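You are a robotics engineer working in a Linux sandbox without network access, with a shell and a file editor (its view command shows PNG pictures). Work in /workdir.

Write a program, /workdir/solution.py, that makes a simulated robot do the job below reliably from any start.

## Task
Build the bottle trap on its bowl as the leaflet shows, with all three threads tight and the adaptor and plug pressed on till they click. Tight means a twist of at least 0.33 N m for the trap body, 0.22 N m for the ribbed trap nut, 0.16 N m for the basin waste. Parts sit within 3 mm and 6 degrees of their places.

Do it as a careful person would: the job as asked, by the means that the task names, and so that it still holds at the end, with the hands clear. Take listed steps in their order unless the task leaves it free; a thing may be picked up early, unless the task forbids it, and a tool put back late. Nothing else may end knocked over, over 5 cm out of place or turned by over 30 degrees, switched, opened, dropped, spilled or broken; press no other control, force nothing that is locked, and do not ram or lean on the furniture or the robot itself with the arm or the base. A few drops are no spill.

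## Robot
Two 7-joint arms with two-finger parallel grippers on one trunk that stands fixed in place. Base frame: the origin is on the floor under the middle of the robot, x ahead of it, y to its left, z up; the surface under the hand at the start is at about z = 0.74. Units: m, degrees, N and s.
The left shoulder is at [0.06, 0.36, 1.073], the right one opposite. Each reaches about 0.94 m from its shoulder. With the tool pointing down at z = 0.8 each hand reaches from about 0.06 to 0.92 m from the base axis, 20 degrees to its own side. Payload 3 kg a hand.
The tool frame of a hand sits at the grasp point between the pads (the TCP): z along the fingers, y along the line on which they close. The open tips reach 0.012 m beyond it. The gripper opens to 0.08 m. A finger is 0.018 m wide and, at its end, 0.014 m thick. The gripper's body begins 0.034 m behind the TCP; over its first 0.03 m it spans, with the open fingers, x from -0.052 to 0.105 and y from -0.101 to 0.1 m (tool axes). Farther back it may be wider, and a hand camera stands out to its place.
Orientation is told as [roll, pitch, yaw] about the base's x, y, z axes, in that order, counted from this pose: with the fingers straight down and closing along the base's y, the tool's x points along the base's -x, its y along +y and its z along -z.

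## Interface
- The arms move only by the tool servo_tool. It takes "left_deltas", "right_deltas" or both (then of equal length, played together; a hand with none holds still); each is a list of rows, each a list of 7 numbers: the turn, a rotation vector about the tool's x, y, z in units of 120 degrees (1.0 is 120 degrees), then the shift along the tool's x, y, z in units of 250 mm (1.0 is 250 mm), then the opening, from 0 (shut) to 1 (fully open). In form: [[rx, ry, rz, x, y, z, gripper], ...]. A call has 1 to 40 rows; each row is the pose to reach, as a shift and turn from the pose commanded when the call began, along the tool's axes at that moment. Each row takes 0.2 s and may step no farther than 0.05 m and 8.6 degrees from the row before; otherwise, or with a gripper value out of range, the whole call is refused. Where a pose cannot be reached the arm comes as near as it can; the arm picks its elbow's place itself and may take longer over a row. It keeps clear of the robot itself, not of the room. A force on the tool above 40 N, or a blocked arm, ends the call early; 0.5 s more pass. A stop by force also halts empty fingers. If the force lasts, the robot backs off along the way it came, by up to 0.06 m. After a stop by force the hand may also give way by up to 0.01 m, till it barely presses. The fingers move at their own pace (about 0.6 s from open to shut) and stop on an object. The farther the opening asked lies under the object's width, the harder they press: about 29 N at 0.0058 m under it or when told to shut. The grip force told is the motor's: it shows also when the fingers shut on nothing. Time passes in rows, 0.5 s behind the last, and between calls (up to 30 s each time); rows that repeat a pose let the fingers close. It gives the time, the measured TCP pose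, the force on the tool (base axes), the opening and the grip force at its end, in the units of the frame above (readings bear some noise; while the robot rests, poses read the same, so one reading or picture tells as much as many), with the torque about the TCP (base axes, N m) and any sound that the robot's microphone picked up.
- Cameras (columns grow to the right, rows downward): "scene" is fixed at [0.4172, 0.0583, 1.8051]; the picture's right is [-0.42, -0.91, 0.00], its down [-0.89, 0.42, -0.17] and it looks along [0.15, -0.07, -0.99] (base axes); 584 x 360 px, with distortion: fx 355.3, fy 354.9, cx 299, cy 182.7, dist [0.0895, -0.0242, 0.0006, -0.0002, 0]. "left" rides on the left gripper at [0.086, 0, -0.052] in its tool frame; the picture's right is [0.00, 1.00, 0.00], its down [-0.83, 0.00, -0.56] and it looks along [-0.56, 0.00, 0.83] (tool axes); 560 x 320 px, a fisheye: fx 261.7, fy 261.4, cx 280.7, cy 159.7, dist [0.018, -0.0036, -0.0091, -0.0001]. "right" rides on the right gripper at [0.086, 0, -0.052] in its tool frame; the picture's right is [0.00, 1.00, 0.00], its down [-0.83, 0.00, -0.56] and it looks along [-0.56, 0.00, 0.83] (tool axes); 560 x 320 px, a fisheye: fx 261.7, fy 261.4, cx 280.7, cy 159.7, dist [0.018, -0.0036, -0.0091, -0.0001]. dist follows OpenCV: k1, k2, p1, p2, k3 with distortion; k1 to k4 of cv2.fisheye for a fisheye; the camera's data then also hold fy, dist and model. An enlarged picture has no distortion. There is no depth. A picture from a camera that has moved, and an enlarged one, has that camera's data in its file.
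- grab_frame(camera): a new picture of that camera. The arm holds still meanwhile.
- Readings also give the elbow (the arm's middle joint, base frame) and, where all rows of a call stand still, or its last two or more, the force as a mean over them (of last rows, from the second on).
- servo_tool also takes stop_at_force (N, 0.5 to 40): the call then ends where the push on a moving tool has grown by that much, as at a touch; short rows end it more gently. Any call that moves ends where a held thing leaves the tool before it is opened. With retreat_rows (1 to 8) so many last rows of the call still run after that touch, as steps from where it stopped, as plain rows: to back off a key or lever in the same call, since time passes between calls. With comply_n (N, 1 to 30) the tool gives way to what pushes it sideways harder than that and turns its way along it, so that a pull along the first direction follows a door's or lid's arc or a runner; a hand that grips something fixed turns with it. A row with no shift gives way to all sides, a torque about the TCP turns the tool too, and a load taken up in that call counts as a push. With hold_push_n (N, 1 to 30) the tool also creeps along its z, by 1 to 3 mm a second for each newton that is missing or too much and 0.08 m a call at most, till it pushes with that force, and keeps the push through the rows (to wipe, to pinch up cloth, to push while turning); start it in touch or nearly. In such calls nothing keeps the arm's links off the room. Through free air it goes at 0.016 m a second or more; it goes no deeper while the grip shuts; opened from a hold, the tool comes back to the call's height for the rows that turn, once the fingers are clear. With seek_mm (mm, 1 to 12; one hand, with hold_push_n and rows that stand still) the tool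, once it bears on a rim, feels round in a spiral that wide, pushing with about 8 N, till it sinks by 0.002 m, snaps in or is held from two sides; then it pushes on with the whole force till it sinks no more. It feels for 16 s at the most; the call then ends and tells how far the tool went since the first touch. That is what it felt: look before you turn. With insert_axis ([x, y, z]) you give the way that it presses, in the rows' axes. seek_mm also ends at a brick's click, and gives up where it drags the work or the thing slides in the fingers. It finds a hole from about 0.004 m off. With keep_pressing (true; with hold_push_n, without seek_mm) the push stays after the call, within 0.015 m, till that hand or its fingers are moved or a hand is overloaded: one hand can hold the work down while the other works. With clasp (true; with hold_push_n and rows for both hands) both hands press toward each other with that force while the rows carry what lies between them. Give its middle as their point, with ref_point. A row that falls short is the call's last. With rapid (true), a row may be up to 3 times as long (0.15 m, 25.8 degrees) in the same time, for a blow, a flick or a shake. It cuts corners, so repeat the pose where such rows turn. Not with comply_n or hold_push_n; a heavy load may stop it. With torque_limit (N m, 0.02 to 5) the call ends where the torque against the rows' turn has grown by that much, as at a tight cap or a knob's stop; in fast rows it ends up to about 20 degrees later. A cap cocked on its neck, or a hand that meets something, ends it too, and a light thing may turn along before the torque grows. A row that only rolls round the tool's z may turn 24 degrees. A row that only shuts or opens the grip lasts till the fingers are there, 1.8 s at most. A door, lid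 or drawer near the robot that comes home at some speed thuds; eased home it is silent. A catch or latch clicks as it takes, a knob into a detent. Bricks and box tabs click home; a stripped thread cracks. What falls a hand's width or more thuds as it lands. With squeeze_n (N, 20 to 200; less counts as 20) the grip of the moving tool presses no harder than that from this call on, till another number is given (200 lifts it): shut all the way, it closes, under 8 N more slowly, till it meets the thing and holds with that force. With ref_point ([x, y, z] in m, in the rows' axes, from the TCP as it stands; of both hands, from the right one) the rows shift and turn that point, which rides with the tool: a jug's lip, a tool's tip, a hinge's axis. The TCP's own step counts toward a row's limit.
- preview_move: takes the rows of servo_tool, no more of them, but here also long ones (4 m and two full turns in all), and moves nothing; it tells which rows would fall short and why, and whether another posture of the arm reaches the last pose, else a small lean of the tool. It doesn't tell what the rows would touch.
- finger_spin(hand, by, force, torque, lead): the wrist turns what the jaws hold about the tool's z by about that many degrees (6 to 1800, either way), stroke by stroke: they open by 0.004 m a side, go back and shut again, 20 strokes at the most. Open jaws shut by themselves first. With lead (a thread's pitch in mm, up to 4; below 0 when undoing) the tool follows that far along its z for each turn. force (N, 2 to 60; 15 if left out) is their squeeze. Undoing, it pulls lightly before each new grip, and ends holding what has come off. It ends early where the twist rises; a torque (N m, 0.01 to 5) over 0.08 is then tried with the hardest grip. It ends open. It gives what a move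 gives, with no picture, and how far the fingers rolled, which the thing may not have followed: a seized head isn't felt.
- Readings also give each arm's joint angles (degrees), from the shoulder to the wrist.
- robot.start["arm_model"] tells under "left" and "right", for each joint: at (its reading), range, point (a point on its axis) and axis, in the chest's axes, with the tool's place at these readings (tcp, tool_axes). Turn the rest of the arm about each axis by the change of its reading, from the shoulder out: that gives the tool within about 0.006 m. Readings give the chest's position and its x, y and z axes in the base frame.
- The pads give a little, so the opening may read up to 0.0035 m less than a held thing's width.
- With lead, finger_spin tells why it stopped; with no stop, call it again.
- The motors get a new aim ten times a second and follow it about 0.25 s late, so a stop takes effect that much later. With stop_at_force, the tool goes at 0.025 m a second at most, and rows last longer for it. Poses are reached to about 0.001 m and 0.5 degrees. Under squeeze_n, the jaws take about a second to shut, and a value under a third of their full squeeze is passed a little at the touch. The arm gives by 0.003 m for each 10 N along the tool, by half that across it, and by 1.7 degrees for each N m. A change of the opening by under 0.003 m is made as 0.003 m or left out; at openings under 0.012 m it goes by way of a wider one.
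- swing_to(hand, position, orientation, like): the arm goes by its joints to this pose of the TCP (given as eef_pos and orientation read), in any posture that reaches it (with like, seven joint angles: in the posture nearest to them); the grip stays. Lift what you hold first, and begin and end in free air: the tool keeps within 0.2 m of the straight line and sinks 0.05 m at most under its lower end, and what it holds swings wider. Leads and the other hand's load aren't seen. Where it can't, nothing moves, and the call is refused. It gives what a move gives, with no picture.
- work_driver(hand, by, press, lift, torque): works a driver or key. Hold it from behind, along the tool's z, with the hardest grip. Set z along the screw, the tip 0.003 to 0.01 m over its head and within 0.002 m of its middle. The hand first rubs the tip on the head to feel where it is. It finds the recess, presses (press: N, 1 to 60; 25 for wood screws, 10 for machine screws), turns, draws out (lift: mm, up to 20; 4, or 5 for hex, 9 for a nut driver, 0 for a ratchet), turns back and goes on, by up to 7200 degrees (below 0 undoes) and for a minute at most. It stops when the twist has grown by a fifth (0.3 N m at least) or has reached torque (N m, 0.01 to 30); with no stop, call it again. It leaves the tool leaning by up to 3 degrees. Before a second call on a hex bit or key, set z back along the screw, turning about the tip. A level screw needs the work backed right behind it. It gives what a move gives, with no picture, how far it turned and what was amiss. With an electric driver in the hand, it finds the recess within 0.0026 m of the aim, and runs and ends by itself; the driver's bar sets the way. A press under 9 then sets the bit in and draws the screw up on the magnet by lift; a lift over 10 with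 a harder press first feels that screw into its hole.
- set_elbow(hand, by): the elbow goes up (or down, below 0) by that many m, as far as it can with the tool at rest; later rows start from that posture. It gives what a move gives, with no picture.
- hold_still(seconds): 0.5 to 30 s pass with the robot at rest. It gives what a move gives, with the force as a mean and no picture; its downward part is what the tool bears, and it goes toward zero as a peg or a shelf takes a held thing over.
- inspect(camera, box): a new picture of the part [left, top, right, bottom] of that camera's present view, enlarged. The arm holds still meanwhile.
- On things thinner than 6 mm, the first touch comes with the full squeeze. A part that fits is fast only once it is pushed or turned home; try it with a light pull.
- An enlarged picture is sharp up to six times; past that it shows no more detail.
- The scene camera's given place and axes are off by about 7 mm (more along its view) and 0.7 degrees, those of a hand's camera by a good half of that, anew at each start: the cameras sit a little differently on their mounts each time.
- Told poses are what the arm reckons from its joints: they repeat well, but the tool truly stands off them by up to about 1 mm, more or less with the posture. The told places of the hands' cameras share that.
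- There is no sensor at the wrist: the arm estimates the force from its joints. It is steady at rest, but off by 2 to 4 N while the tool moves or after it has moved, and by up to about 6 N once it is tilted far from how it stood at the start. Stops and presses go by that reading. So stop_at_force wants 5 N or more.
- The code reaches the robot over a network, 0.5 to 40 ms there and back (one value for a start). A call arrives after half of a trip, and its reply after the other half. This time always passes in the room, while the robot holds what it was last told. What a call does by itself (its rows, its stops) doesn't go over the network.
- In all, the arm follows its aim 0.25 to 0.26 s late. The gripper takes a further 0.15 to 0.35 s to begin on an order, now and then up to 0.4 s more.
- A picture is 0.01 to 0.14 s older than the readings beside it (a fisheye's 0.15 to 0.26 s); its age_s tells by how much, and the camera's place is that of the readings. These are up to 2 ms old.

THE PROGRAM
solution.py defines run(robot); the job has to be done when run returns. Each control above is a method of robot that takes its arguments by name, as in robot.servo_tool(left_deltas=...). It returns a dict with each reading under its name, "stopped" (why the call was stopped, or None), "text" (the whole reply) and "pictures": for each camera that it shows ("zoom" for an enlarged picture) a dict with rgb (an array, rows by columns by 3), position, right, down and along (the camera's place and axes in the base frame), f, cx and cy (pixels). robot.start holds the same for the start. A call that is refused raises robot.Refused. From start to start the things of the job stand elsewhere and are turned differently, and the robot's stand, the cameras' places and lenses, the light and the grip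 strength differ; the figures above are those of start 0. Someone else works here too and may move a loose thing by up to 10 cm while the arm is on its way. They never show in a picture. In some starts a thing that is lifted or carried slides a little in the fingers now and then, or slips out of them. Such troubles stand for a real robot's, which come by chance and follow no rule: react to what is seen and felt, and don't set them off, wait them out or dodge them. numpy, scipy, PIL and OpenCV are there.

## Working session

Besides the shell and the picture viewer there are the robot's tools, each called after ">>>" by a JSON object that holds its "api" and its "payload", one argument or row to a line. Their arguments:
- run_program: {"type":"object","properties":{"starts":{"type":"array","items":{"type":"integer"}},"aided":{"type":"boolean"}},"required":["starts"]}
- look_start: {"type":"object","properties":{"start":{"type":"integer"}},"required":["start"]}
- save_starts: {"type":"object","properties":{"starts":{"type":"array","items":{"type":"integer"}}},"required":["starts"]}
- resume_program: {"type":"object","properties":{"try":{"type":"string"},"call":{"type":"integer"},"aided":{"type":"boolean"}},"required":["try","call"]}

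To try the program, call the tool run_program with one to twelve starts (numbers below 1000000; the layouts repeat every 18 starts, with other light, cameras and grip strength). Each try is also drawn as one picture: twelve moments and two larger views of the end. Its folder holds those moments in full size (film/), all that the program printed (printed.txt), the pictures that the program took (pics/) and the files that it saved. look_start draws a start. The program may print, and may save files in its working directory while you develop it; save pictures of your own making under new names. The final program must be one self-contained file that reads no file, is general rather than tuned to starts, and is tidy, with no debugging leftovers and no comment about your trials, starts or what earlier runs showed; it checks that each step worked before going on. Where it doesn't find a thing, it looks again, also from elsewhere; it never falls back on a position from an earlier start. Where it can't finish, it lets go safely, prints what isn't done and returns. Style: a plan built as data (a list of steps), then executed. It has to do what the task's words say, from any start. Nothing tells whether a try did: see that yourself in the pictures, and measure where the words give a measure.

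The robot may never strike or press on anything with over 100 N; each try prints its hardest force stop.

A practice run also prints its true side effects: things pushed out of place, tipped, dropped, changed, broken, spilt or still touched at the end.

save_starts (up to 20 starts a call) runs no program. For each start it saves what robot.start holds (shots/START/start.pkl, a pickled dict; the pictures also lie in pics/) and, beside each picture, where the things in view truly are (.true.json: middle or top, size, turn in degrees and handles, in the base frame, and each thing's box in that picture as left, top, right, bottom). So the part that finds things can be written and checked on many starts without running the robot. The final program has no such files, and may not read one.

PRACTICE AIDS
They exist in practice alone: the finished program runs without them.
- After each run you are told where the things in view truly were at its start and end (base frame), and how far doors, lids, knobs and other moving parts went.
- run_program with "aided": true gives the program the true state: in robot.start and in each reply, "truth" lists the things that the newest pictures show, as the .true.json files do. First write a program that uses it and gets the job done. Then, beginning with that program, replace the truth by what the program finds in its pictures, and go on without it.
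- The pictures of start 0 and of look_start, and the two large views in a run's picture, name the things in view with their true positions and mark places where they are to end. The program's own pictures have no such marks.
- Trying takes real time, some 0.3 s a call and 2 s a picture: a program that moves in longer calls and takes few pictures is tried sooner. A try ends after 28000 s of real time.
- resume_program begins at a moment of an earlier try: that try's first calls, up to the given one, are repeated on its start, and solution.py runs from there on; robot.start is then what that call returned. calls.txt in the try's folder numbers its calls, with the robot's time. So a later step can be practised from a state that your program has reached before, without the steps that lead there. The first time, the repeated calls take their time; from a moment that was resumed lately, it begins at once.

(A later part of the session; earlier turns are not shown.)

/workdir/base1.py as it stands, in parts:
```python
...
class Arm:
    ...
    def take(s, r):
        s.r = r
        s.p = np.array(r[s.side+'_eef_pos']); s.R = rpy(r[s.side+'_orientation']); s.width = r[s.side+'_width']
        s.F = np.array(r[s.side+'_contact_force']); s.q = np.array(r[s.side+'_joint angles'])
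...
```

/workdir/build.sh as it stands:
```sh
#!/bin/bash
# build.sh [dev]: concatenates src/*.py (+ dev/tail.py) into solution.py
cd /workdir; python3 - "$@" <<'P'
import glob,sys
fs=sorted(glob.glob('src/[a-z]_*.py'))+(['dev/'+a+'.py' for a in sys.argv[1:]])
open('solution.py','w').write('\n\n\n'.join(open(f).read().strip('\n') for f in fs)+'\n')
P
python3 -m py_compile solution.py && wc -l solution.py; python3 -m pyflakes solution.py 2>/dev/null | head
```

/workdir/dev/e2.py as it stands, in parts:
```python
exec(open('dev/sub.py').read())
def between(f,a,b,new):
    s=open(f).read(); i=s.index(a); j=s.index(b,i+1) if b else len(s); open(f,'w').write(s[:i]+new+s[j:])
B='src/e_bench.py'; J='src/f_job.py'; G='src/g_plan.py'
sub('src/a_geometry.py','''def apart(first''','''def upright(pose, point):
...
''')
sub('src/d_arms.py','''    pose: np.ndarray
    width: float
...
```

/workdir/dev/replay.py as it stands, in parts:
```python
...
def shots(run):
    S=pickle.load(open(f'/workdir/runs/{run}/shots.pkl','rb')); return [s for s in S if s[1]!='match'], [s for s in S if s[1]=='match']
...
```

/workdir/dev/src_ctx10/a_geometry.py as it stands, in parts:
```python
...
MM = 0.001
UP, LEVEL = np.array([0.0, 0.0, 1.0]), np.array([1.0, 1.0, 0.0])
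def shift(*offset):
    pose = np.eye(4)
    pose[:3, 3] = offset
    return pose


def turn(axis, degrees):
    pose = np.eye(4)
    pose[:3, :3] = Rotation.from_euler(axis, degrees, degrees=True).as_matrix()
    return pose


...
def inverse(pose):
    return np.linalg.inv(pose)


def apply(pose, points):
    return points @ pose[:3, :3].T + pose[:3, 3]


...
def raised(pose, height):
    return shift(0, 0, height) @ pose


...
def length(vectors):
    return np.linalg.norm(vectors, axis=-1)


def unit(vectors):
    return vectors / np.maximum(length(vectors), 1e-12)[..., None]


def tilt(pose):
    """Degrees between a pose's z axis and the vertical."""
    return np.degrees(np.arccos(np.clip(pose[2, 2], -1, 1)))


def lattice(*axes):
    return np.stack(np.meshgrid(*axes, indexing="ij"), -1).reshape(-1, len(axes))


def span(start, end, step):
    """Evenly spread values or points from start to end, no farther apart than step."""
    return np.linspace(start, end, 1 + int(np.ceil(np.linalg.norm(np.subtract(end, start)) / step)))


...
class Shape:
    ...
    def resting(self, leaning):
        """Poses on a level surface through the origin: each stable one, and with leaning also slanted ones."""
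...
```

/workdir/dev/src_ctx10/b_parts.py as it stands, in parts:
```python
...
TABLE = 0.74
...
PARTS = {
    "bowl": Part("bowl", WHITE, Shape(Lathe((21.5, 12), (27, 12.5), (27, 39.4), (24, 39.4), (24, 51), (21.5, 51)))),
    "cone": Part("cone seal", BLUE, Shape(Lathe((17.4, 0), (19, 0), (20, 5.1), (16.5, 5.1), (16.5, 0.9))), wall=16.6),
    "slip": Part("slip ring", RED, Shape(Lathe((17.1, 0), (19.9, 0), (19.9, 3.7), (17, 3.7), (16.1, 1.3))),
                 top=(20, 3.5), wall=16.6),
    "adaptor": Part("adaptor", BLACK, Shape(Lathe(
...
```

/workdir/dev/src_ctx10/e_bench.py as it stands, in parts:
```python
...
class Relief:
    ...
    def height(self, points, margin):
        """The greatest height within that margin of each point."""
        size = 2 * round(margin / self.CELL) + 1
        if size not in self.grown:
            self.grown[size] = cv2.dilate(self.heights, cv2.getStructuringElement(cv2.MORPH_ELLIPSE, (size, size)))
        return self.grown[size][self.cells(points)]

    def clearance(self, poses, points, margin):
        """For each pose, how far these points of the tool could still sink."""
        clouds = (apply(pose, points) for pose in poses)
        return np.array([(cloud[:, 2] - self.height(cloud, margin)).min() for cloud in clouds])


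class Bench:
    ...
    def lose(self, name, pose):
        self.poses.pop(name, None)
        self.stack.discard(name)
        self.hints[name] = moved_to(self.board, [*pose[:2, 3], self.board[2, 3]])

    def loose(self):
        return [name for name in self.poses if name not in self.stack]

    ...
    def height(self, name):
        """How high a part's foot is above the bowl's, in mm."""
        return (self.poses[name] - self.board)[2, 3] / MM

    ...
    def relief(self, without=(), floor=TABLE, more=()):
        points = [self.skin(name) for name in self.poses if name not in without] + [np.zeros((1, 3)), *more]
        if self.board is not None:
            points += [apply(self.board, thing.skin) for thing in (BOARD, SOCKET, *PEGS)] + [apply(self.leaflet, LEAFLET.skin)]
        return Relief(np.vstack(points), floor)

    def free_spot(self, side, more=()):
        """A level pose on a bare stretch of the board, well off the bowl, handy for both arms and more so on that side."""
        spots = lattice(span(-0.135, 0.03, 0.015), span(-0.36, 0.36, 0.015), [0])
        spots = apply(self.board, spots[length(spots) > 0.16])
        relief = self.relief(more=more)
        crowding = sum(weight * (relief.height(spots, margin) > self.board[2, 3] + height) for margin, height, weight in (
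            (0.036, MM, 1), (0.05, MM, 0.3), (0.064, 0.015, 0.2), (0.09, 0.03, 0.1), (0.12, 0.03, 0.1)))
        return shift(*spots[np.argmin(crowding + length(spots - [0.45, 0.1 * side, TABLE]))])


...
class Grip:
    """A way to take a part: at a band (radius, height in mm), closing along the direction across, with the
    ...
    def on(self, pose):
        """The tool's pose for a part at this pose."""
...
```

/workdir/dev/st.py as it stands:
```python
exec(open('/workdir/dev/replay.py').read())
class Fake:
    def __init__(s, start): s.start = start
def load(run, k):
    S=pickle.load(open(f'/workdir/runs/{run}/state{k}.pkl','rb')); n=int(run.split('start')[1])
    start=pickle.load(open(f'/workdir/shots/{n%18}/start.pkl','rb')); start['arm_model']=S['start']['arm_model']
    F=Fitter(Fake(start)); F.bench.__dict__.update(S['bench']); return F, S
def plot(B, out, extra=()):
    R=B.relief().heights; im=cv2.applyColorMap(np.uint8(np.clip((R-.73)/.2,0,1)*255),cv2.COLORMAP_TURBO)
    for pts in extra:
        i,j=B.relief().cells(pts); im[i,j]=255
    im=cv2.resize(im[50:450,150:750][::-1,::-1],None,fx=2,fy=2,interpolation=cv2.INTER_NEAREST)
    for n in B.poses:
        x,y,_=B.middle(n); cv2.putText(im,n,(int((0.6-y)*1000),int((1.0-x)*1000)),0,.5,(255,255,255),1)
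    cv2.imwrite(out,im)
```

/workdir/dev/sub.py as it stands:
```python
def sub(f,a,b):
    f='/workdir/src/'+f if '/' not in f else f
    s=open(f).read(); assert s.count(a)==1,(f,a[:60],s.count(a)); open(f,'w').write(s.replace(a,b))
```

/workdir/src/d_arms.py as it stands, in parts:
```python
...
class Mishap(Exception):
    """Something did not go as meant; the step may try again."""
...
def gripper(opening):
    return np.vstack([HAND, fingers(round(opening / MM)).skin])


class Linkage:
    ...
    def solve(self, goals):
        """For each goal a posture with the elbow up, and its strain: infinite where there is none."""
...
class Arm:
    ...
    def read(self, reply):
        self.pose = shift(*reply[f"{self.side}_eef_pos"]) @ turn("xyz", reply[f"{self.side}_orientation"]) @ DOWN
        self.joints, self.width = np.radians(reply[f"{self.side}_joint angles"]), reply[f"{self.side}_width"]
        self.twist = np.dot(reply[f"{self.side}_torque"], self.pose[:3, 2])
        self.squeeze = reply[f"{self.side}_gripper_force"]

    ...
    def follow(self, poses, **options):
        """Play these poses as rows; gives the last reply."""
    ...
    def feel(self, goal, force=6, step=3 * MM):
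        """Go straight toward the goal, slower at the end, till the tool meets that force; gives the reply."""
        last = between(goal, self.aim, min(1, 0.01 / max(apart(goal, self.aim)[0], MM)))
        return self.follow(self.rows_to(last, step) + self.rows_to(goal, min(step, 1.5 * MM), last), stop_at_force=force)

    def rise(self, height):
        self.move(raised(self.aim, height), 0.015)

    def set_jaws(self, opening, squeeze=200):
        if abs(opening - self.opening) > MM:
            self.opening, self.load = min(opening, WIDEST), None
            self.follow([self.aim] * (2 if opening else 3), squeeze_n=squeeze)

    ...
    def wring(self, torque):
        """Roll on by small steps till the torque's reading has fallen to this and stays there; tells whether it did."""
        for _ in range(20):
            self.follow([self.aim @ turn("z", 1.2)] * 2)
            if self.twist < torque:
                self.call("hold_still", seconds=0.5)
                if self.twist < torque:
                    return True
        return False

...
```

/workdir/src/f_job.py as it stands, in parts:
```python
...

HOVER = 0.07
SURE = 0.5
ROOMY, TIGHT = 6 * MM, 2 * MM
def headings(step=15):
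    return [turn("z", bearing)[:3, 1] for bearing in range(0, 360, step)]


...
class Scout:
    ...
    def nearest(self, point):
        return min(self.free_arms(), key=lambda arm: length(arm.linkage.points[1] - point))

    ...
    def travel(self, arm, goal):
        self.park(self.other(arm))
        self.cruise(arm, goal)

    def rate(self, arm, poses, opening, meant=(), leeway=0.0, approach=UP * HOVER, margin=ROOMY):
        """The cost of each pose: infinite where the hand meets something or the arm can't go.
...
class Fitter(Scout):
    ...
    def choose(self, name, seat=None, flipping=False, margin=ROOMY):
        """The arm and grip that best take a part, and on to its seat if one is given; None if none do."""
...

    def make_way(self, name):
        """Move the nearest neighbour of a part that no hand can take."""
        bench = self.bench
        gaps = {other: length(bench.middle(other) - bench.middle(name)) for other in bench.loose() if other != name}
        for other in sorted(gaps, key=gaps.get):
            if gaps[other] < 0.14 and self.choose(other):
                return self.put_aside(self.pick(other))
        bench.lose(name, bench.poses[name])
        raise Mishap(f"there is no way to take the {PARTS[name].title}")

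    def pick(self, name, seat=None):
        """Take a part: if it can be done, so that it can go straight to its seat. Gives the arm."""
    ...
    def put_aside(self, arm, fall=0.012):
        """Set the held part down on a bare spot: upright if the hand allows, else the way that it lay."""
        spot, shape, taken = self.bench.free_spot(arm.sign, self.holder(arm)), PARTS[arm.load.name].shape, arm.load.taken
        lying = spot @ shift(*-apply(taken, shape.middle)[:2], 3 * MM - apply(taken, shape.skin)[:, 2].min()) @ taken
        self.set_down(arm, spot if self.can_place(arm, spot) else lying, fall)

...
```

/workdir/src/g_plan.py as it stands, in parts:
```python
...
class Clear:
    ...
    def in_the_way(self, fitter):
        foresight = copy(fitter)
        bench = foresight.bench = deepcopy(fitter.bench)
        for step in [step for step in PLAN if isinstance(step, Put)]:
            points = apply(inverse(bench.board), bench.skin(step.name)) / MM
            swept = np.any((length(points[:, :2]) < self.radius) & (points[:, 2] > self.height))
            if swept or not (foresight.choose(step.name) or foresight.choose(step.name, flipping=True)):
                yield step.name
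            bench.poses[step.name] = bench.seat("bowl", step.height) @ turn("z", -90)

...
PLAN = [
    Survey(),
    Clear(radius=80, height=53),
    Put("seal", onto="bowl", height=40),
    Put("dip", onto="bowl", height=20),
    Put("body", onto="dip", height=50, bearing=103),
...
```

```bash
cd /workdir && awk '/=== 8 /{on=1} /=== 9 /{on=0} on' runs/047_start321/log.txt | cut -c1-215 | sed 's/ F\[[^]]*\] Tz[^ ]* q7 [^ ]*//; s/; the commanded.*//' ; cat dev/r12.py | head -40
```

```text
[152 391s] === 8 put the cone seal onto the inlet pipe (try 0) real 759s cpu 43s
[152 391s] choose cone seat   ('left', 0, 16.6, [-0.5, 0.87, 0.0])
[153 399s]   . r servo26 [ 358.3 -559.4 1150.2] [ -0.1   0.2 -30. ] w47.4 g0 
[154 405s]   . l servo30 [ 564.7 -136.5  843.3] [-0.3  0.1 29.6] w72.5 g0 
[155 406s]   . l servo2 [ 564.7 -136.4  843.4] [-0.3  0.1 30.1] w66.5 g0 
[156 406s] ov051_cone share 0.93 moved [-0.7 -0.9 -0.7] err [ 0.7  0.4 -0.2] tilt 0/0 true [ 573. -150.  763.] yaw -90.0 ft [0.761, 0.766]
[157 408s]   . l servo2 [ 564.6 -136.4  843.3] [-0.3  0.1 30.1] w14.3 g0 
[158 409s]   . l servo2 [ 565.5 -134.5  815. ] [-0.1 -0.3 30.1] w14.3 g0 
[159 413s]   . l servo19 [ 566.3 -135.   776.3] [-0.1 -0.3 30.1] w14.3 g0 stopped in row 18 (left hand): TOUCH
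[160 414s]   . l servo1 [ 566.4 -135.   776.3] [-0.1 -0.3 30.1] w14.3 g0 
[161 416s]   . l servo3 [ 565.3 -134.9  776.5] [ 0.   0.1 29.9] w4.5 g21 
[162 418s]   . l servo3 [ 566.2 -134.4  805.4] [ 0.  -0.1 30.1] w0.0 g0 stopped in row 3 (left hand): the held thing left the tool
[162 418s] MISHAP the cone seal slipped out of the fingers
[162 418s] === 8 put the cone seal onto the inlet pipe (try 1) real 802s cpu 45s
[163 424s]   . l servo30 [ 359.7  559.6 1150.2] [ 0.2  0.  30. ] w0.0 g26 
[164 429s]   . r servo20 [ 519.1 -130.3  996.7] [  0.    0.  -17.9] w47.4 g0 
[166 433s]   . r servo19 [ 548.1 -200.1  996.7] [ 0.   0.1 62.2] w47.4 g0 
[167 433s] hunt cone x1 0.40 0s err [ 0.7  1.4 -5.4] tilt 5/26 true [ 581. -143.  762.] yaw -7.0 ft [0.748, 0.776] [0.0, np.float64(0.0)]
[168 436s]   . r servo9 [ 580.7 -144.6  844. ] [-0.2 -0.3 82.9] w47.4 g0 
[169 436s] ov052_cone share 0.50 moved [ 0.1 -0.4 -1.9] err [ 1.3  1.3 -0.4] tilt 13/26 true [ 581. -143.  762.] yaw -7.0 ft [0.748, 0.776]
[169 436s] choose cone seat   ('right', 0, 16.6, [-0.71, -0.71, 0.0])
[170 441s]   . r servo14 [ 570.9 -153.3  841.6] [  0.    0.  135.3] w47.4 g0 
[171 442s]   . r servo2 [ 570.9 -153.2  841.6] [  0.    0.  135.3] w66.5 g0 
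[172 442s] ov053_cone share 1.00 moved [-0.8 -0.4 -0.4] err [ 0.8  1.4 -1. ] tilt 26/26 true [ 581. -143.  762.] yaw -7.0 ft [0.748, 0.776]
[172 442s] choose cone seat   ('right', 0, 16.6, [-0.71, -0.71, 0.0])
[173 447s]   . r servo9 [ 572.  -151.4  844.5] [  0.    0.1 135.3] w66.5 g0 
[174 447s] ov054_cone share 0.98 moved [-0.3 -0.3  0.1] err [ 0.5  1.1 -0.8] tilt 26/26 true [ 581. -143.  762.] yaw -7.0 ft [0.748, 0.776]
[175 449s]   . r servo2 [ 572.  -151.4  844.5] [  0.    0.1 135.3] w13.5 g0 
[176 450s]   . r servo2 [ 570.9 -151.9  819.6] [  0.    0.1 135.3] w13.5 g0 
[177 454s]   . r servo19 [ 571.3 -152.   776.6] [  0.    0.1 135.3] w13.5 g0 stopped in row 19 (right hand): TOUCH
[178 455s]   . r servo1 [ 571.3 -152.   776.6] [ -0.1   0.1 135.3] w13.3 g0 
[179 456s]   . r servo3 [ 571.2 -151.9  776.7] [ -0.1   0.1 135.3] w8.7 g0 stops so far: 1, the hardest at 40 N | stopped in row 1 (right hand): the force on the tool passed its limit
[180 457s]   . r servo2 [ 571.2 -151.9  776.6] [ -0.1   0.1 135.3] w13.7 g0 stops so far: 1, the hardest at 40 N
[180 457s] MISHAP the fingers missed the cone seal
[180 457s] === 8 put the cone seal onto the inlet pipe (try 2) real 858s cpu 50s
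[181 463s]   . r servo28 [ 524.5 -125.4  996.7] [  0.    0.1 -17.4] w13.7 g0 stops so far: 1, the hardest at 40 N
[183 468s]   . r servo19 [ 553.8 -194.9  996.7] [ 0.2  0.1 62.8] w13.7 g0 stops so far: 1, the hardest at 40 N
[184 468s] hunt cone x1 0.55 0s err [ 2.4  1.7 -2.1] tilt 13/26 true [ 581. -143.  762.] yaw -7.0 ft [0.748, 0.776] [np.float64(0.0), 0.0]
[185 471s]   . r servo12 [ 585.2 -144.4  840.3] [  0.   -0.1 112.8] w13.7 g0 stops so far: 1, the hardest at 40 N
[186 471s] ov055_cone share 0.99 moved [-2.3 -0.5  1. ] err [ 0.5  1.6 -1.3] tilt 26/26 true [ 581. -143.  762.] yaw -7.0 ft [0.748, 0.776]
[186 471s] choose cone seat   ('right', 0, 16.6, [-0.87, -0.5, 0.0])
[187 475s]   . r servo6 [ 568.9 -147.6  843.8] [  0.    0.  118.7] w13.7 g0 stops so far: 1, the hardest at 40 N
[188 476s]   . r servo2 [ 568.9 -147.6  843.8] [  0.    0.  118.7] w65.5 g0 stops so far: 1, the hardest at 40 N
[189 476s] ov056_cone share 0.99 moved [ 0.3 -0.5  0.6] err [ 0.8  1.1 -0.7] tilt 26/26 true [ 581. -143.  762.] yaw -7.0 ft [0.748, 0.776]
[190 478s]   . r servo2 [ 568.9 -147.6  843.8] [  0.    0.  118.7] w13.8 g0 stops so far: 1, the hardest at 40 N
[191 479s]   . r servo2 [ 568.5 -148.2  819.8] [  0.    0.  118.7] w13.8 g0 stops so far: 1, the hardest at 40 N
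[192 484s]   . r servo19 [ 569.3 -147.6  776.8] [  0.    0.  118.7] w13.8 g0 stops so far: 1, the hardest at 40 N | stopped in row 19 (right hand): TOUCH
[193 484s]   . r servo1 [ 569.4 -147.6  776.8] [  0.    0.  118.7] w13.7 g0 stops so far: 1, the hardest at 40 N
[194 486s]   . r servo3 [ 569.3 -147.9  776.8] [ -0.1   0.  118.7] w4.6 g19 stops so far: 1, the hardest at 40 N
[195 488s]   . r servo4 [ 569.2 -148.   805.8] [ -0.1   0.  118.7] w4.6 g19 stops so far: 1, the hardest at 40 N
[196 492s]   . r servo16 [665.2   6.  958.2] [-25.4  -5.7  75.2] w4.6 g19 stops so far: 1, the hardest at 40 N
[197 492s] ov057_cone share 0.73 moved [1.4 0.2 3.3] err [0.8 1.4 0.3] tilt 8/9 true [684.   0. 953.] yaw -41.0 ft [0.947, 0.96]
[197 492s] ov058_pipe share 0.72 moved [0.6 0.9 0. ] err [ 1.7  2.1 -0.4] tilt 0/0 true [683.   0. 864.] yaw 84.0 ft [0.82, 0.908]
[198 495s]   . r servo11 [670.1  15.7 957.1] [-16.7  -5.4  45.3] w4.6 g20 stops so far: 1, the hardest at 40 N
[199 495s] ov059_cone share 0.82 moved [-0.8 -0.1  0.4] err [0.5 0.8 0.6] tilt 0/1 true [683.   2. 949.] yaw -70.0 ft [0.947, 0.952]
[199 495s] ov060_pipe share 0.70 moved [-0.2 -0.8 -0. ] err [ 1.3  1.1 -0.5] tilt 0/0 true [683.   0. 864.] yaw 84.0 ft [0.82, 0.908]
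[200 497s]   . r servo4 [670.5  14.1 927.6] [-16.6  -5.9  45.2] w4.6 g19 stops so far: 1, the hardest at 40 N
[201 499s]   . r servo12 [670.7  14.7 920.1] [-16.6  -5.9  45.2] w4.6 g19 stops so far: 1, the hardest at 40 N | stopped in row 6 (right hand): TOUCH
[202 500s]   . r servo2 [670.7  14.7 920. ] [-16.6  -5.9  45.2] w11.5 g0 stops so far: 1, the hardest at 40 N
[203 502s]   . r servo4 [670.3  13.9 949.4] [-16.6  -5.9  45.2] w11.5 g0 stops so far: 1, the hardest at 40 N
[204 504s]   . r servo7 [677.   -3.  979.5] [ 0.   0.1 30.2] w11.5 g0 stops so far: 1, the hardest at 40 N
[205 504s] ov061_cone share 0.95 moved [-0.8 -0.2 31.9] err [0.2 0.8 0.3] tilt 20/20 true [683.   1. 906.] yaw -66.0 ft [0.896, 0.915]
[206 510s]   . r servo19 [682.8   2.  980.5] [  1.2   4.6 119.6] w11.5 g0 stops so far: 1, the hardest at 40 N
[207 512s]   . r servo2 [682.8   2.1 980.5] [  1.2   4.6 119.6] w58.0 g0 stops so far: 1, the hardest at 40 N
[208 513s]   . r servo2 [683.    2.6 955.8] [  1.1   4.6 119.6] w58.0 g0 stops so far: 1, the hardest at 40 N
[209 517s]   . r servo19 [683.2   1.8 910.1] [  1.2   4.7 119.6] w58.0 g0 stops so far: 1, the hardest at 40 N
[210 518s]   . r servo2 [683.3   1.7 910.2] [  1.2   4.7 119.6] w38.9 g12 stops so far: 1, the hardest at 40 N
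[211 520s]   . r servo3 [684.6  -1.1 913. ] [ -0.2 -15.  119.5] w37.2 g13 stops so far: 1, the hardest at 40 N | stopped in row 3 (right hand): the held thing left the tool; the comma
[212 521s]   . r servo8 [684.9  -0.8 911. ] [ -0.2 -15.  119.5] w37.6 g4 stops so far: 1, the hardest at 40 N | stopped in row 3 (right hand): the held thing left the tool; the comman
[213 522s]   . r servo2 [684.7  -0.8 911. ] [ -0.2 -15.  119.5] w57.9 g0 stops so far: 1, the hardest at 40 N
[214 523s]   . r servo5 [685.4  -1.1 960.9] [ -0.2 -15.  119.5] w57.9 g0 stops so far: 1, the hardest at 40 N
[215 528s]   . r servo20 [677.1  -3.1 978.4] [ 0.3  0.  30.3] w57.9 g0 stops so far: 1, the hardest at 40 N
[216 528s] ov062_cone share 0.90 moved [-0.3 -0.1 -0.5] err [0.2 1.1 0.1] tilt 2/0 true [684.   0. 874.] yaw -65.0 ft [0.872, 0.877]
[216 528s] done: err [0.2 1.1 0.6] tilt 0/0 true [684.   0. 874.] yaw -65.0 ft [0.872, 0.877]
exec(open('/workdir/dev/st.py').read())
def dry(F,step,log=print):
    B=F.bench; name=step.name; seat=step.seat(B); out=[]
    for _ in range(3):
        for k,(margin,goal,flip) in enumerate((m,g,f) for m in (ROOMY,TIGHT) for g,f in ((seat,False),(None,False),(None,True))):
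            c=F.choose(name,goal,flip,margin)
            if c: break
        if not c: return out+['NOWAY']
        arm,grip=c; pose=B.poses.pop(name); arm.load=Load(name,inverse(grip.on(pose))@pose,grip.opening-.016 if not grip.pinch else .004,pose); out.append(f'{k}{arm.side[0]}{grip.lean}')
        if arm.load.pose[2,2]>.5: arm.load=None; return out+['flip']
        if F.can_place(arm,seat): arm.load=None; return out
        def sd(arm,seat,fall):
            cost,planned=F.placings(arm,name,arm.load.pose,seat,arm.load.opening); out.append(f'aside{cost:.1f}/{tilt(seat):.0f}'); B.poses[name]=planned@arm.load.pose; arm.load=None
        F.set_down=sd; F.put_aside(arm)
    return out+['LOOP']
if __name__=='__main__':
    F,S=load('035_start201',4); print(dry(F,PLAN[4]))
    for r in ('202','203'): F,S=load('035_start'+r,9); print(dry(F,PLAN[9]))
    rng=np.random.default_rng(int(sys.argv[1]))
    for r in ('201','207','211','203'):
        for k in range(8):
            F,S=load('035_start'+r,4); B=F.bench; del B.poses['body']; R=B.relief(); st=[p for p in PARTS['body'].shape.resting([]) if 80<tilt(p)<100]
            while True:
                p=apply(B.board,np.array([rng.uniform(-.17,.1),rng.uniform(-.38,.38),0]))
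                if R.height(p,.05)<.755: break
            B.poses['body']=shift(*p)@st[rng.integers(len(st))]; print(r,(p*1e3)[:2].round(),dry(F,PLAN[4]),flush=True)
```

```bash
cd /workdir && python3 - <<'E'
exec(open('dev/sub.py').read())
sub('d_arms.py','''        for _ in range(20):
            self.follow([self.aim @ turn("z", 1.2)] * 2)''','''        for _ in range(30):
            self.follow([self.aim @ turn("z", 0.8)] * 2)''')
sub('f_job.py','''    def make_way(self, name):
        """Move the nearest neighbour of a part that no hand can take."""
        bench = self.bench
        gaps = {other: length(bench.middle(other) - bench.middle(name)) for other in bench.loose() if other != name}
        for other in sorted(gaps, key=gaps.get):
            if gaps[other] < 0.14 and self.choose(other):
                return self.put_aside(self.pick(other))
        bench.lose(name, bench.poses[name])
        raise Mishap(f"there is no way to take the {PARTS[name].title}")
''','''    def can_take(self, name):
        return bool(self.choose(name) or self.choose(name, flipping=True))

    def foresight(self):
        """A copy with a bench of its own, to try things out on."""
        twin = copy(self)
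        twin.bench = deepcopy(self.bench)
        return twin

    def nudge(self, name):
        """Push a part toward open ground with the shut fingers, as low on it as they can get."""
        bench, pose, skin = self.bench, self.bench.poses[name], self.bench.skin(name)
        arm, middle, others, pushes = self.nearest(pose[:3, 3]), bench.middle(name), bench.relief([name]), []
        for way in headings():
            swept = np.vstack([skin + share * NUDGE * way for share in (0.25, 0.5, 0.75, 1)])
            hindrance = (200 * np.mean(others.height(swept, 0) > swept[:, 2] + 2 * MM)
                         + 10 * bench.crowding(middle + NUDGE * way, others) + 30 * length(middle + NUDGE * way - [0.45, 0, TABLE]))
            for tip in np.arange(skin[:, 2].min() + 3 * MM, skin[:, 2].max(), 4 * MM):
                back = ((middle - skin[skin[:, 2] > tip - 3 * MM]) @ way).max() + 0.015
                pushes += [(hindrance + 100 * tip, Grip((0, 16), side * np.cross(UP, way)).on(shift(*(middle - back * way)[:2], tip)),
                            (NUDGE + 6 * MM) * way) for side in (1, -1)]
        costs = self.rate(arm, [start for _, start, _ in pushes], 0, [name]) + [cost for cost, _, _ in pushes]
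        bench.lose(name, pose)
        for share in (0.25, 0.5, 0.75, 1):
            free = np.flatnonzero(np.isfinite(costs))
            costs[free] += self.rate(arm, [shift(*share * pushes[k][2]) @ pushes[k][1] for k in free], 0, margin=TIGHT) / 4
        if np.isinf(costs.min()):
            raise Mishap(f"there is no way to take the {PARTS[name].title}")
        _, start, push = pushes[costs.argmin()]
        self.travel(arm, raised(start, HOVER))
        arm.set_jaws(0)
        if not arm.feel(start, 7)["stopped"]:
            arm.feel(shift(*push) @ start, 8)
        arm.rise(HOVER)

    def make_way(self, name):
        """Free a part that no hand can take: move its nearest neighbour if those are the trouble, else the part."""
        bench, foresight = self.bench, self.foresight()
        gaps = {other: length(bench.middle(other) - bench.middle(name)) for other in bench.loose() if other != name}
        neighbours = [other for other in sorted(gaps, key=gaps.get) if gaps[other] < 0.14]
        for other in neighbours:
            del foresight.bench.poses[other]
        movable = next(filter(self.choose, neighbours), None) if foresight.can_take(name) else None
        if movable:
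            self.put_aside(self.pick(movable))
        else:
            self.nudge(name)
''')
sub('f_job.py','''HOVER = 0.07
''','''HOVER, NUDGE = 0.07, 0.04
''')
sub('g_plan.py','''        foresight = copy(fitter)
        bench = foresight.bench = deepcopy(fitter.bench)
''','''        foresight = fitter.foresight()
        bench = foresight.bench
''')
sub('g_plan.py','''            if swept or not (foresight.choose(step.name) or foresight.choose(step.name, flipping=True)):''','''            if swept or not foresight.can_take(step.name):''')
sub('e_bench.py','''    def free_spot(self, side, more=()):''','''    def crowding(self, spots, relief):
        """How closely things stand round each of these spots."""
        return sum(weight * (relief.height(spots, margin) > self.board[2, 3] + height) for margin, height, weight in (
            (0.036, MM, 1), (0.05, MM, 0.3), (0.064, 0.015, 0.2), (0.09, 0.03, 0.1), (0.12, 0.03, 0.1)))

    def free_spot(self, side, more=()):''')
sub('e_bench.py','''        relief = self.relief(more=more)
        crowding = sum(weight * (relief.height(spots, margin) > self.board[2, 3] + height) for margin, height, weight in (
            (0.036, MM, 1), (0.05, MM, 0.3), (0.064, 0.015, 0.2), (0.09, 0.03, 0.1), (0.12, 0.03, 0.1)))
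        return shift(*spots[np.argmin(crowding + length(spots - [0.45, 0.1 * side, TABLE]))])''','''        costs = self.crowding(spots, self.relief(more=more)) + length(spots - [0.45, 0.1 * side, TABLE])
        return shift(*spots[costs.argmin()])''')
E
head -20 dev/replay.py; python3 - <<'E'
import pickle
class U(pickle.Unpickler):
    def find_class(s,m,n):
        try: return super().find_class(m,n)
        except Exception: return type(n,(),{})
import numpy as np
S=U(open('/workdir/runs/047_start323/shots.pkl','rb')).load()
m=[s for s in S if s[1]=='match' and s[2]=='ov084_plug'][0]; np.save('/workdir/dev/plug323.npy',m[10]); print(m[10].round(3))
E
```

```text
import sys, glob, json, pickle, time
for f in sorted(glob.glob('/workdir/src/[a-z]_*.py')): exec(compile(open(f).read(), f, 'exec'))
sys.path[:0]=['/workdir']; from mont import mont
np.set_printoptions(suppress=True, linewidth=200, precision=1)
def shots(run):
    S=pickle.load(open(f'/workdir/runs/{run}/shots.pkl','rb')); return [s for s in S if s[1]!='match'], [s for s in S if s[1]=='match']
def picture(s, error=None):
    d=dict(s[2]); d['rgb']=cv2.imdecode(d['rgb'],1); return Picture(d, Camera(s[3].copy() if error is None else error))
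def records(run, pick=lambda tag: True):
    P,M=shots(run)
    for _,_,tag,told,error,guesses,covers,reach,doubt,share,pose,t in M:
        if not pick(tag): continue
        s=[s for s in P if np.allclose(s[2]['position'],told[:3,3],atol=1e-6) and np.allclose(s[2]['along'],told[:3,2],atol=1e-6)][-1]
        yield tag, tag.split('_')[1], picture(s,error), guesses, [(PARTS[c].shape if isinstance(c,str) else fingers(c),p) for c,p in covers], reach, doubt, share, pose, t
def err(name,pose,t): return (apply(pose, PARTS[name].shape.middle+[.014*(name=='body'),0,0])-t['centre'])*1e3 if t else None
def draw(pic, shape, pose, covers=(), text='', edges=False):
    im=pic.rgb.copy()
    if edges: im[pic.distance.min(0)==0]=(0,255,255)
    pts,_,_,hit=pic.pairs(shape,pose,covers,.5*MM)
    for u,h in zip(pic.pixels(pts),hit): cv2.circle(im,tuple(np.round(u*8).astype(int).tolist()),9,(0,255,0) if h else (255,0,255),-1,cv2.LINE_AA,3)
[[-0.468 -0.742 -0.481  0.561]
 [ 0.469 -0.669  0.576  0.416]
 [-0.749  0.044  0.661  0.756]
 [ 0.     0.     0.     1.   ]]
```

```bash
cd /workdir && cat > dev/r23.py <<'E'
exec(open('/workdir/dev/st.py').read())
K={s.name:i for i,s in enumerate(PLAN) if isinstance(s,Put)}
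def takeable(F,name): return any(F.choose(name,None,f,m) for m in (ROOMY,TIGHT) for f in (False,True))
def dry_nudge(F,name):
    B=F.bench; pose=B.poses[name]; goals=[]
    F.travel=lambda arm,g:None
    for a in F.arms:
        a.set_jaws=lambda *k:None; a.rise=lambda h:None; a.feel=lambda g,f:(goals.append(g),{'stopped':None})[1]
    t=time.process_time()
    try: F.nudge(name)
    except Mishap: return 'NOPUSH'
    push=(goals[1]-goals[0])[:3,3]; B.poses[name]=shift(*unit(push)*NUDGE)@pose
    return f"tip {goals[0][2,3]*1e3-12:.0f} way {np.degrees(np.arctan2(push[1],push[0])):.0f} {time.process_time()-t:.0f}s -> {takeable(F,name)}"
if sys.argv[1]=='0':
    F,S=load('047_start323',16); F.bench.poses['plug']=np.load('dev/plug323.npy'); print(takeable(F,'plug'),dry_nudge(F,'plug')); sys.exit()
rng=np.random.default_rng(int(sys.argv[1]))
for name in sys.argv[2:]:
    sh=PARTS[name].shape; kinds={}
    for p in sh.resting([]): kinds.setdefault(round(tilt(p)),[]).append(p)
    for t,st in kinds.items():
        out=[]
        for r in ('312','314','317','323')*2:
            F,S=load('047_start'+r,K[name]); B=F.bench; del B.poses[name]; R=B.relief()
            while True:
                p=apply(B.board,np.array([rng.uniform(-.16,.09),rng.uniform(-.42,.42),0])); pose=shift(*p)@st[rng.integers(len(st))]; sk=apply(pose,sh.skin)
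                if (R.height(sk,0)<sk[:,2]+.001).all() and (R.height(sk,.005)>sk[:,2]+.002).any(): break
            B.poses[name]=pose
            out.append('.' if takeable(F,name) else f"[{(apply(inverse(B.board),p)[:2]*1e3).round()} {dry_nudge(F,name)}]")
        print(name,t,' '.join(out),flush=True)
E
python3 dev/r23.py 0; (timeout 550 python3 dev/r23.py 1 plug waste adaptor nut cone > /tmp/a.txt 2>&1 &  timeout 550 python3 dev/r23.py 2 pipe dip body seal slip > /tmp/b.txt 2>&1; wait); cat /tmp/a.txt /tmp/b.txt
```

```text
False tip 782 way -30 7s -> True
plug 0 . . . . . . . .
plug 180 . . . . . . . .
plug 50 . . [[-75. 359.] tip 783 way 165 7s -> True] [[-28.  55.] NOPUSH] . . [[-39. 390.] tip 779 way -150 7s -> True] .
waste 0 . . . . . . . .
waste 180 . . . . . . . .
waste 79 . . . . . . . .
adaptor 0 . . . . . . . .
adaptor 180 . . [[ 18. 329.] tip 787 way -120 3s -> True] . [[ 20. 351.] tip 787 way 15 4s -> True] . . .
adaptor 81 . . . . . . . .
nut 0 . . . . [[ 58. 392.] tip 775 way -105 2s -> True] . . .
nut 180 . . . . . . . .
nut 90 [[ 34. 354.] tip 803 way -60 6s -> True] [[ 87. 124.] NOPUSH] . . . . [[ 48. -58.] NOPUSH] .
cone 0 . . . . . . . .
cone 180 . . . . . . . .
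pipe 0 . . . . . . . .
pipe 180 . . . . . . . .
pipe 90 . . [[ 12. 320.] tip 787 way -120 3s -> True] . . . [[ 14. 303.] tip 787 way -90 3s -> True] [[-122. -192.] tip 767 way -45 5s -> True]
dip 0 . . . . . . . .
dip 180 . . . . . . . .
dip 72 . . . . . . [[-71. 388.] tip 763 way -150 7s -> True] [[ 32. 257.] tip 803 way 180 3s -> True]
dip 118 . [[-119. -297.] tip 791 way 75 5s -> True] . . . . . [[-126. -232.] tip 807 way 120 4s -> True]
body 0 . . . . . . . .
body 180 . . . . . . . .
body 91 [[-108.  335.] tip 786 way -165 6s -> True] . . . . . . .
seal 0 . . . . . . . .
seal 180 . . . . . . . .
seal 90 [[ 19. 139.] tip 767 way -165 9s -> False] [[  -7. -293.] tip 811 way 75 4s -> False] [[-74. 407.] tip 763 way -135 10s -> False] [[-112.  287.] NOPUSH] [[-127.  402.] tip 787 way -135 7s -> False] [[-110.  366.] tip 799 way -60 7s -> False] [[ 70. 403.] tip 787 way -30 7s -> False] [[-148.  249.] NOPUSH]
slip 0 . . . . . . . .
slip 180 . . . . . . . .
slip 90 [[-73. 342.] tip 787 way -135 4s -> False] [[ 40. 160.] tip 779 way -105 4s -> False] [[ 65. 325.] NOPUSH] [[ 56. 357.] tip 787 way -60 4s -> False] [[-138. -411.] tip 763 way 90 6s -> False] [[  5. 338.] tip 783 way 45 4s -> False] [[ 88. 330.] tip 799 way 165 3s -> False] [[-140.  241.] NOPUSH]
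```

```bash
cd /workdir && python3 - <<'E'
exec(open('dev/sub.py').read())
s=open('src/f_job.py').read()
old=s[s.index('    def nudge(self, name):'):s.index('    def make_way(self, name):')]
new='''    def nudge(self, name):
        """Push a part toward open ground with the shut fingers, as low on it as they can get."""
        bench, skin, middle = self.bench, self.bench.skin(name), self.bench.middle(name)
        arm, points, relief, others, pushes = self.nearest(middle), gripper(0), bench.relief(), bench.relief([name]), []
        for way in headings(30):
            swept, goal = np.vstack([skin + gone * way for gone in span(0.01, NUDGE, 0.01)]), middle + NUDGE * way
            hindrance = (200 * np.mean(others.height(swept, 0) > swept[:, 2] + 2 * MM) + 10 * bench.crowding(goal, others)
                         + 30 * length(goal - [0.45, 0, TABLE]))
            for yaw, lean, gap in lattice(range(0, 360, 90), [0, -30, 30, -55, 55], [0.008, 0.016, 0.024]):
                behind = middle - (((middle - skin) @ way).max() + gap) * way
                start = Grip((0, 0), apply(turn("z", yaw), way), lean).on(shift(*behind))
                path = [shift(*gone * way) @ start for gone in span(0, gap + NUDGE - 0.01, 0.012)]
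                sink = min(*relief.clearance([start], points, 2 * MM), *others.clearance(path, points, 4 * MM)) - 2 * MM
                if middle[2] - sink < skin[:, 2].max():
                    pushes.append((hindrance - 200 * sink + abs(lean) / 30 + self.setbacks * self.chance.random(),
                                   raised(start, -sink), raised(path[-1], -sink)))
        bench.lose(name, bench.poses[name])
        for _, start, end in sorted(pushes, key=lambda push: push[0]):
            if arm.linkage.solve([raised(start, HOVER), start, end])[1].max() < 6:
                self.travel(arm, raised(start, HOVER))
                arm.set_jaws(0)
                if not arm.feel(start, 7)["stopped"]:
                    arm.feel(end, 8)
                return arm.rise(HOVER)
        raise Mishap(f"there is no way to take the {PARTS[name].title}")

'''
sub('f_job.py',old,new)
s=open('dev/r23.py').read()
s=s.replace('''f"tip {goals[0][2,3]*1e3-12:.0f} way''','''f"lean {180-tilt(goals[0]):.0f} tip {goals[0][2,3]*1e3-12:.0f} way''').replace("        out=[]\n","        if t in (0,180) and name in('plug','waste','pipe','dip','body','cone') : continue\n        out=[]\n")
open('dev/r23.py','w').write(s)
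E
python3 dev/r23.py 0; (timeout 560 python3 dev/r23.py 1 plug waste nut adaptor plug > /tmp/a.txt 2>&1 &  timeout 560 python3 dev/r23.py 2 pipe dip body plug nut > /tmp/b.txt 2>&1; wait); cat /tmp/a.txt /tmp/b.txt
```

```text
False lean 0 tip 754 way -30 1s -> True
plug 50 [[  0. 296.] lean 0 tip 754 way -120 1s -> True] . . . . . . .
waste 79 . . . . . . [[-58. -13.] lean 30 tip 765 way -90 1s -> True] [[-54.  29.] lean 55 tip 760 way -150 1s -> True]
nut 0 . . . . . . . .
nut 180 . . . . . . . .
nut 90 . . . . . . [[  24. -269.] lean 0 tip 766 way 150 1s -> False] [[ 30. 215.] lean 0 tip 786 way 150 1s -> True]
adaptor 0 . . . . . . . .
adaptor 180 . . . . [[-80. 334.] lean 55 tip 776 way -30 1s -> True] . . .
adaptor 81 . . . [[-55. -26.] lean 30 tip 763 way -90 1s -> True] . . . .
plug 50 . . . [[67. 15.] NOPUSH] . . . .
pipe 90 . [[-33. 390.] lean 0 tip 754 way 180 1s -> False] . . . . . .
dip 72 [[-124. -235.] lean 0 tip 768 way -90 1s -> True] [[-143.  397.] lean 0 tip 763 way -30 1s -> False] [[-12. 403.] lean 0 tip 780 way -150 1s -> False] . [[ -2. -60.] lean 0 tip 759 way -150 1s -> True] . [[ -18. -343.] lean 0 tip 786 way -90 1s -> True] .
dip 118 . . . [[-46. -31.] lean 30 tip 759 way 150 1s -> True] . [[ 55. 252.] lean 0 tip 765 way -30 1s -> True] [[ 54. 234.] lean 0 tip 758 way -30 1s -> True] .
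body 91 . . . . . . . .
plug 50 . [[-51. 408.] lean 0 tip 763 way -120 1s -> True] . . . . . .
nut 0 . . . . . . . .
nut 180 . . . . . . . .
nut 90 [[-75. 333.] lean 0 tip 781 way -150 1s -> True] . [[-16. 378.] lean 0 tip 787 way 180 1s -> True] . . . [[-77. 331.] lean 0 tip 781 way 180 1s -> True] .
```

```bash
cd /workdir && cat > dev/cfg.json <<'E'
{"mishaps":6,"keep":1,"resume":{"903":{"state":"047_start323/state16.pkl","patch":"bench.lose('plug', bench.poses['plug'])"}}}
E
./build.sh tail
```

```text
1904 solution.py
```

>>> {"api": "resume_program", "payload": {
  "try": "047_start323",
  "call": 326,
  "aided": true
}}

```text
start 323: the program ran to its end; ended at 1021 s after 44 calls; force stops 0; side effects: none; picture: runs/048_start323/film.png
truly, at the start (base frame, m): bowl seal middle [0.423, 0.3, 0.763], turned -90.0 degrees; dip tube middle [0.584, -0.022, 0.776], turned 43.0 degrees; inlet pipe middle [0.52, 0.235, 0.796], turned 47.0 degrees; cone seal middle [0.423, -0.1, 0.763], turned -90.0 degrees; slip ring middle [0.593, 0.2, 0.763], turned -90.0 degrees; trap body middle [0.487, -0.221, 0.778], turned 49.0 degrees; ribbed trap nut middle [0.352, 0.078, 0.762], turned -37.0 degrees; waste adaptor middle [0.365, -0.215, 0.77], turned -170.0 degrees; basin waste middle [0.613, 0.289, 0.776], turned -172.0 degrees; click plug middle [0.557, 0.416, 0.769], turned -36.0 degrees; trap bowl middle [0.533, 0.05, 0.778], turned -90.0 degrees; bottle trap board middle [0.498, 0.05, 0.759], turned -90.0 degrees; bottle trap leaflet middle [0.789, 0.153, 0.873], turned -92.0 degrees
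truly, at the end (base frame, m): bowl seal middle [0.533, 0.05, 0.794], turned -91.0 degrees; dip tube middle [0.533, 0.05, 0.796], turned 42.0 degrees; inlet pipe middle [0.533, 0.05, 0.864], turned 47.0 degrees; cone seal middle [0.533, 0.05, 0.874], turned -95.0 degrees; slip ring middle [0.533, 0.05, 0.878], turned -94.0 degrees; trap body middle [0.533, 0.036, 0.833], turned -90.0 degrees; ribbed trap nut middle [0.533, 0.05, 0.873], turned 127.0 degrees; waste adaptor middle [0.533, 0.05, 0.908], turned -171.0 degrees; basin waste middle [0.533, 0.05, 0.936], turned 176.0 degrees; click plug middle [0.533, 0.05, 0.953], turned 4.0 degrees
The bottle trap is built.
```

```bash
cd /workdir; cat runs/048_start323/log.txt | cut -c1-215 | sed 's/ Tz[^ ]* q7 [^ ]*//; s/; the commanded.*//; s/ ft \[.*//' | head -70
```

```text
[319 0s] === 16 put the plug onto the basin waste (try 0) real 2125s cpu 1s
[320 908s]   . l servo22 [511.  447.8 996.5] [  0.1  -0.1 -33.7] w24.0 g0 F[-0.4  0.5 -0.2] 
[322 913s]   . l servo18 [519.2 372.5 997. ] [-0.1  0.2 46.2] w24.0 g0 F[-0.4  1.  -1.5] 
[323 913s] hunt plug x1 0.27 0s err [-4.1  6.9 -2.7] tilt 12/49 true [553. 426. 767.] yaw -16.0
[323 913s] hunt plug x74 0.62 2s err [ 0.2 -0.3 -0.4] tilt 49/49 true [553. 426. 767.] yaw -16.0
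[324 918s]   . l servo9 [546.1 420.3 855.8] [ 0.   0.2 37.5] w24.0 g0 F[ 0.3  0.5 -0.5] 
[325 918s] ov001_plug share 0.77 moved [-0.5  0.4 -0.1] err [-0.3  0.1 -0.5] tilt 49/49 true [553. 426. 767.] yaw -16.0
[325 918s] choose plug seat   None
[325 918s] choose plug    None
[325 918s] choose plug  flip  None
[325 918s] choose plug seat  tight None
[325 918s] choose plug   tight None
[325 918s] choose plug  flip tight None
[325 918s] choose plug    None
[325 918s] choose plug  flip  None
[326 926s]   . l servo31 [507.5 453.  836. ] [  -0.2    0.1 -119.9] w24.0 g0 F[ 0.5 -0.5  0.3] 
[327 928s]   . l servo3 [507.6 452.9 836. ] [  -0.2    0.1 -119.8] w0.0 g29 F[ 0.5 -0.5  0.4] 
[328 934s]   . l servo28 [506.9 452.4 766.4] [  -0.2    0.1 -119.9] w0.0 g29 F[ 0.8  0.9 -0.1] 
[329 939s]   . l servo22 [554.2 424.9 766. ] [  -0.2    0.1 -119.8] w0.0 g29 F[-0.4 -0.4 -1.1] 
[330 941s]   . l servo6 [554.3 425.5 836.1] [  -0.2    0.1 -119.8] w0.0 g29 F[-0.8  0.3 -1.6] 
[331 945s]   . l servo18 [511.9 448.7 996.4] [  0.1   0.  -33.4] w0.0 g28 F[-0.2  0.2  0. ] 
[333 949s]   . l servo19 [520.4 374.  996.8] [ 0.3  0.  46.1] w0.0 g28 F[-0.2  0.3  0.5] 
[334 949s] hunt plug x1 0.22 0s err [-4.5  8.9 -3.6] tilt 14/49 true [593. 411. 766.] yaw 1.0
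[334 949s] hunt plug x74 0.62 2s err [ 0.7 -1.1  0.4] tilt 49/49 true [593. 411. 766.] yaw 1.0
[335 954s]   . l servo9 [586.7 404.7 854.9] [ 0.   0.  35.3] w0.0 g29 F[-0.4 -1.  -0.4] 
[336 954s] ov002_plug share 0.80 moved [-0.1  0.7  0.4] err [ 0.4 -0.4  0.7] tilt 49/49 true [593. 411. 766.] yaw 1.0
[336 954s] choose plug seat   ('left', 30, 0, [0.71, 0.71, 0.0])
[337 961s]   . l servo26 [584.5 419.3 850.3] [  0.1 -19.1 -44.9] w0.0 g29 F[ 0.6 -0.1 -0.7] 
[338 963s]   . l servo2 [584.5 419.3 850.4] [  0.1 -19.1 -44.9] w67.8 g0 F[ 0.6 -0.2 -0.6] 
[339 963s] ov003_plug share 0.93 moved [ 0.3  0.2 -0.2] err [ 0.7 -0.2  0.5] tilt 49/49 true [593. 411. 766.] yaw 1.0
[340 964s]   . l servo2 [584.6 420.1 825.7] [  0.1 -19.1 -44.9] w67.8 g0 F[ 0.9  0.2 -0.1] 
[341 969s]   . l servo19 [584.8 419.7 780.7] [  0.1 -19.1 -44.9] w67.8 g0 F[0.6 0.5 0.6] 
[342 970s]   . l servo3 [584.6 419.7 780.6] [  0.1 -19.1 -44.9] w50.2 g37 F[0.5 0.6 0.7] 
[343 972s]   . l servo4 [584.4 420.  810.4] [  0.1 -19.1 -44.9] w50.2 g37 F[ 0.7  1.1 -1. ] 
[344 976s]   . l servo19 [ 535.6   49.6 1034.8] [ -0.2  29.9 -30. ] w50.2 g37 F[-2.   0.1 -3.2] 
[345 976s] ov004_plug share 0.84 moved [0.2 0.4 0.7] err [-0.2  0.3  0.6] tilt 1/0 true [ 534.   51. 1016.] yaw 4.0
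[345 976s] ov005_plug share 0.81 moved [0.2 0.1 0.2] err [-0.1  0.1  0.1] tilt 1/0 true [ 534.   51. 1016.] yaw 4.0
[345 976s] ov006_waste share 0.62 moved [-0.3 -0.4  2.9] err [0.1 0.3 2.5] tilt 0/0 true [533.  50. 936.] yaw 175.0
[346 979s]   . l servo4 [ 534.6   49.  1004.4] [  0.4  30.3 -29.7] w50.2 g37 F[-1.3 -0.7 -1.4] 
[347 982s]   . l servo16 [535.1  47.6 975.2] [  0.4  30.3 -29.7] w50.2 g36 F[-1.2 -1.   0. ] stopped in row 16 (left hand): TOUCH
[348 983s]   . l servo2 [535.1  47.6 975.2] [  0.4  30.3 -29.7] w66.2 g0 F[-1.  -0.8 -0.7] 
[349 985s]   . l servo4 [ 534.5   48.5 1005. ] [  0.4  30.3 -29.7] w66.2 g0 F[-1.2 -1.  -2.6] 
[350 987s]   . l servo10 [ 525.9   54.8 1039.4] [  0.    0.1 -33.2] w66.2 g0 F[ 0.5 -0.1 -0.2] 
[351 987s] ov007_plug share 0.94 moved [-0.6 -0.3  0.9] err [-0.5  0.1  0.7] tilt 0/0 true [533.  50. 954.] yaw 4.0
[351 987s] done: err [-0.5  0.1 -0.2] tilt 0/0 true [533.  50. 954.] yaw 4.0
[351 987s] === 17 press the plug on till it clicks (try 0) real 2261s cpu 12s
[352 993s]   . l servo22 [ 360.2  559.8 1149.9] [ 0.2  0.1 29.8] w66.2 g0 F[ 0.3 -0.2 -0.7] 
[353 999s]   . r servo25 [ 533.    49.7 1042.6] [ -0.1  -0.2 -30. ] w74.2 g0 F[ 0.4 -0.4 -1.2] 
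[354 1002s]   . r servo10 [ 524.4   53.1 1040. ] [ -0.2  -0.3 -19.1] w74.2 g0 F[ 0.1 -0.9  0. ] 
[355 1002s] ov008_plug share 0.91 moved [-0.  -0.4  1.2] err [-0.4 -0.3  0.9] tilt 0/0 true [533.  50. 954.] yaw 4.0
[356 1003s]   . r servo4 [ 532.5   49.  1003.7] [ -0.2  -0.1 -29.8] w74.2 g0 F[ 0.9 -1.2  0.8] 
[357 1005s]   . r servo3 [ 532.5   49.  1003.8] [ -0.2  -0.1 -29.8] w0.0 g27 F[ 0.8 -1.1  0.8] 
[358 1006s]   . r servo2 [532.2  49.8 987.9] [ -0.2  -0.1 -29.8] w0.0 g27 F[ 1.5 -0.7 -0.6] 
[359 1011s]   . r servo25 [532.7  51.2 982.2] [  0.   -0.3 -29.7] w0.0 g27 F[ 0.1 -0.4  1.2] heard: snap | stopped in row 22 (right hand): TOUCH
[360 1012s]   . r servo5 [ 532.7   49.7 1033.1] [  0.1   0.1 -29.8] w0.0 g28 F[ 1.1 -0.2 -0.2] 
[361 1015s]   . r servo10 [ 524.1   52.7 1040.2] [  0.1   0.  -19.1] w0.0 g27 F[ 1.1 -1.9 -1.4] 
[362 1015s] ov009_plug share 0.91 moved [ 0.1  0.3 -0.9] err [-0.2  0.   1. ] tilt 0/0 true [533.  50. 953.] yaw 4.0
[362 1015s] done: err [-0.2  0.  -0.2] tilt 0/0 true [533.  50. 953.] yaw 4.0
[363 1021s]   . r servo25 [ 359.7 -560.2 1148.9] [ -0.1   0.  -30.2] w0.0 g27 F[ 0.4 -0.4 -0.7] 
[363 1021s] END real 2307s cpu 14s
```

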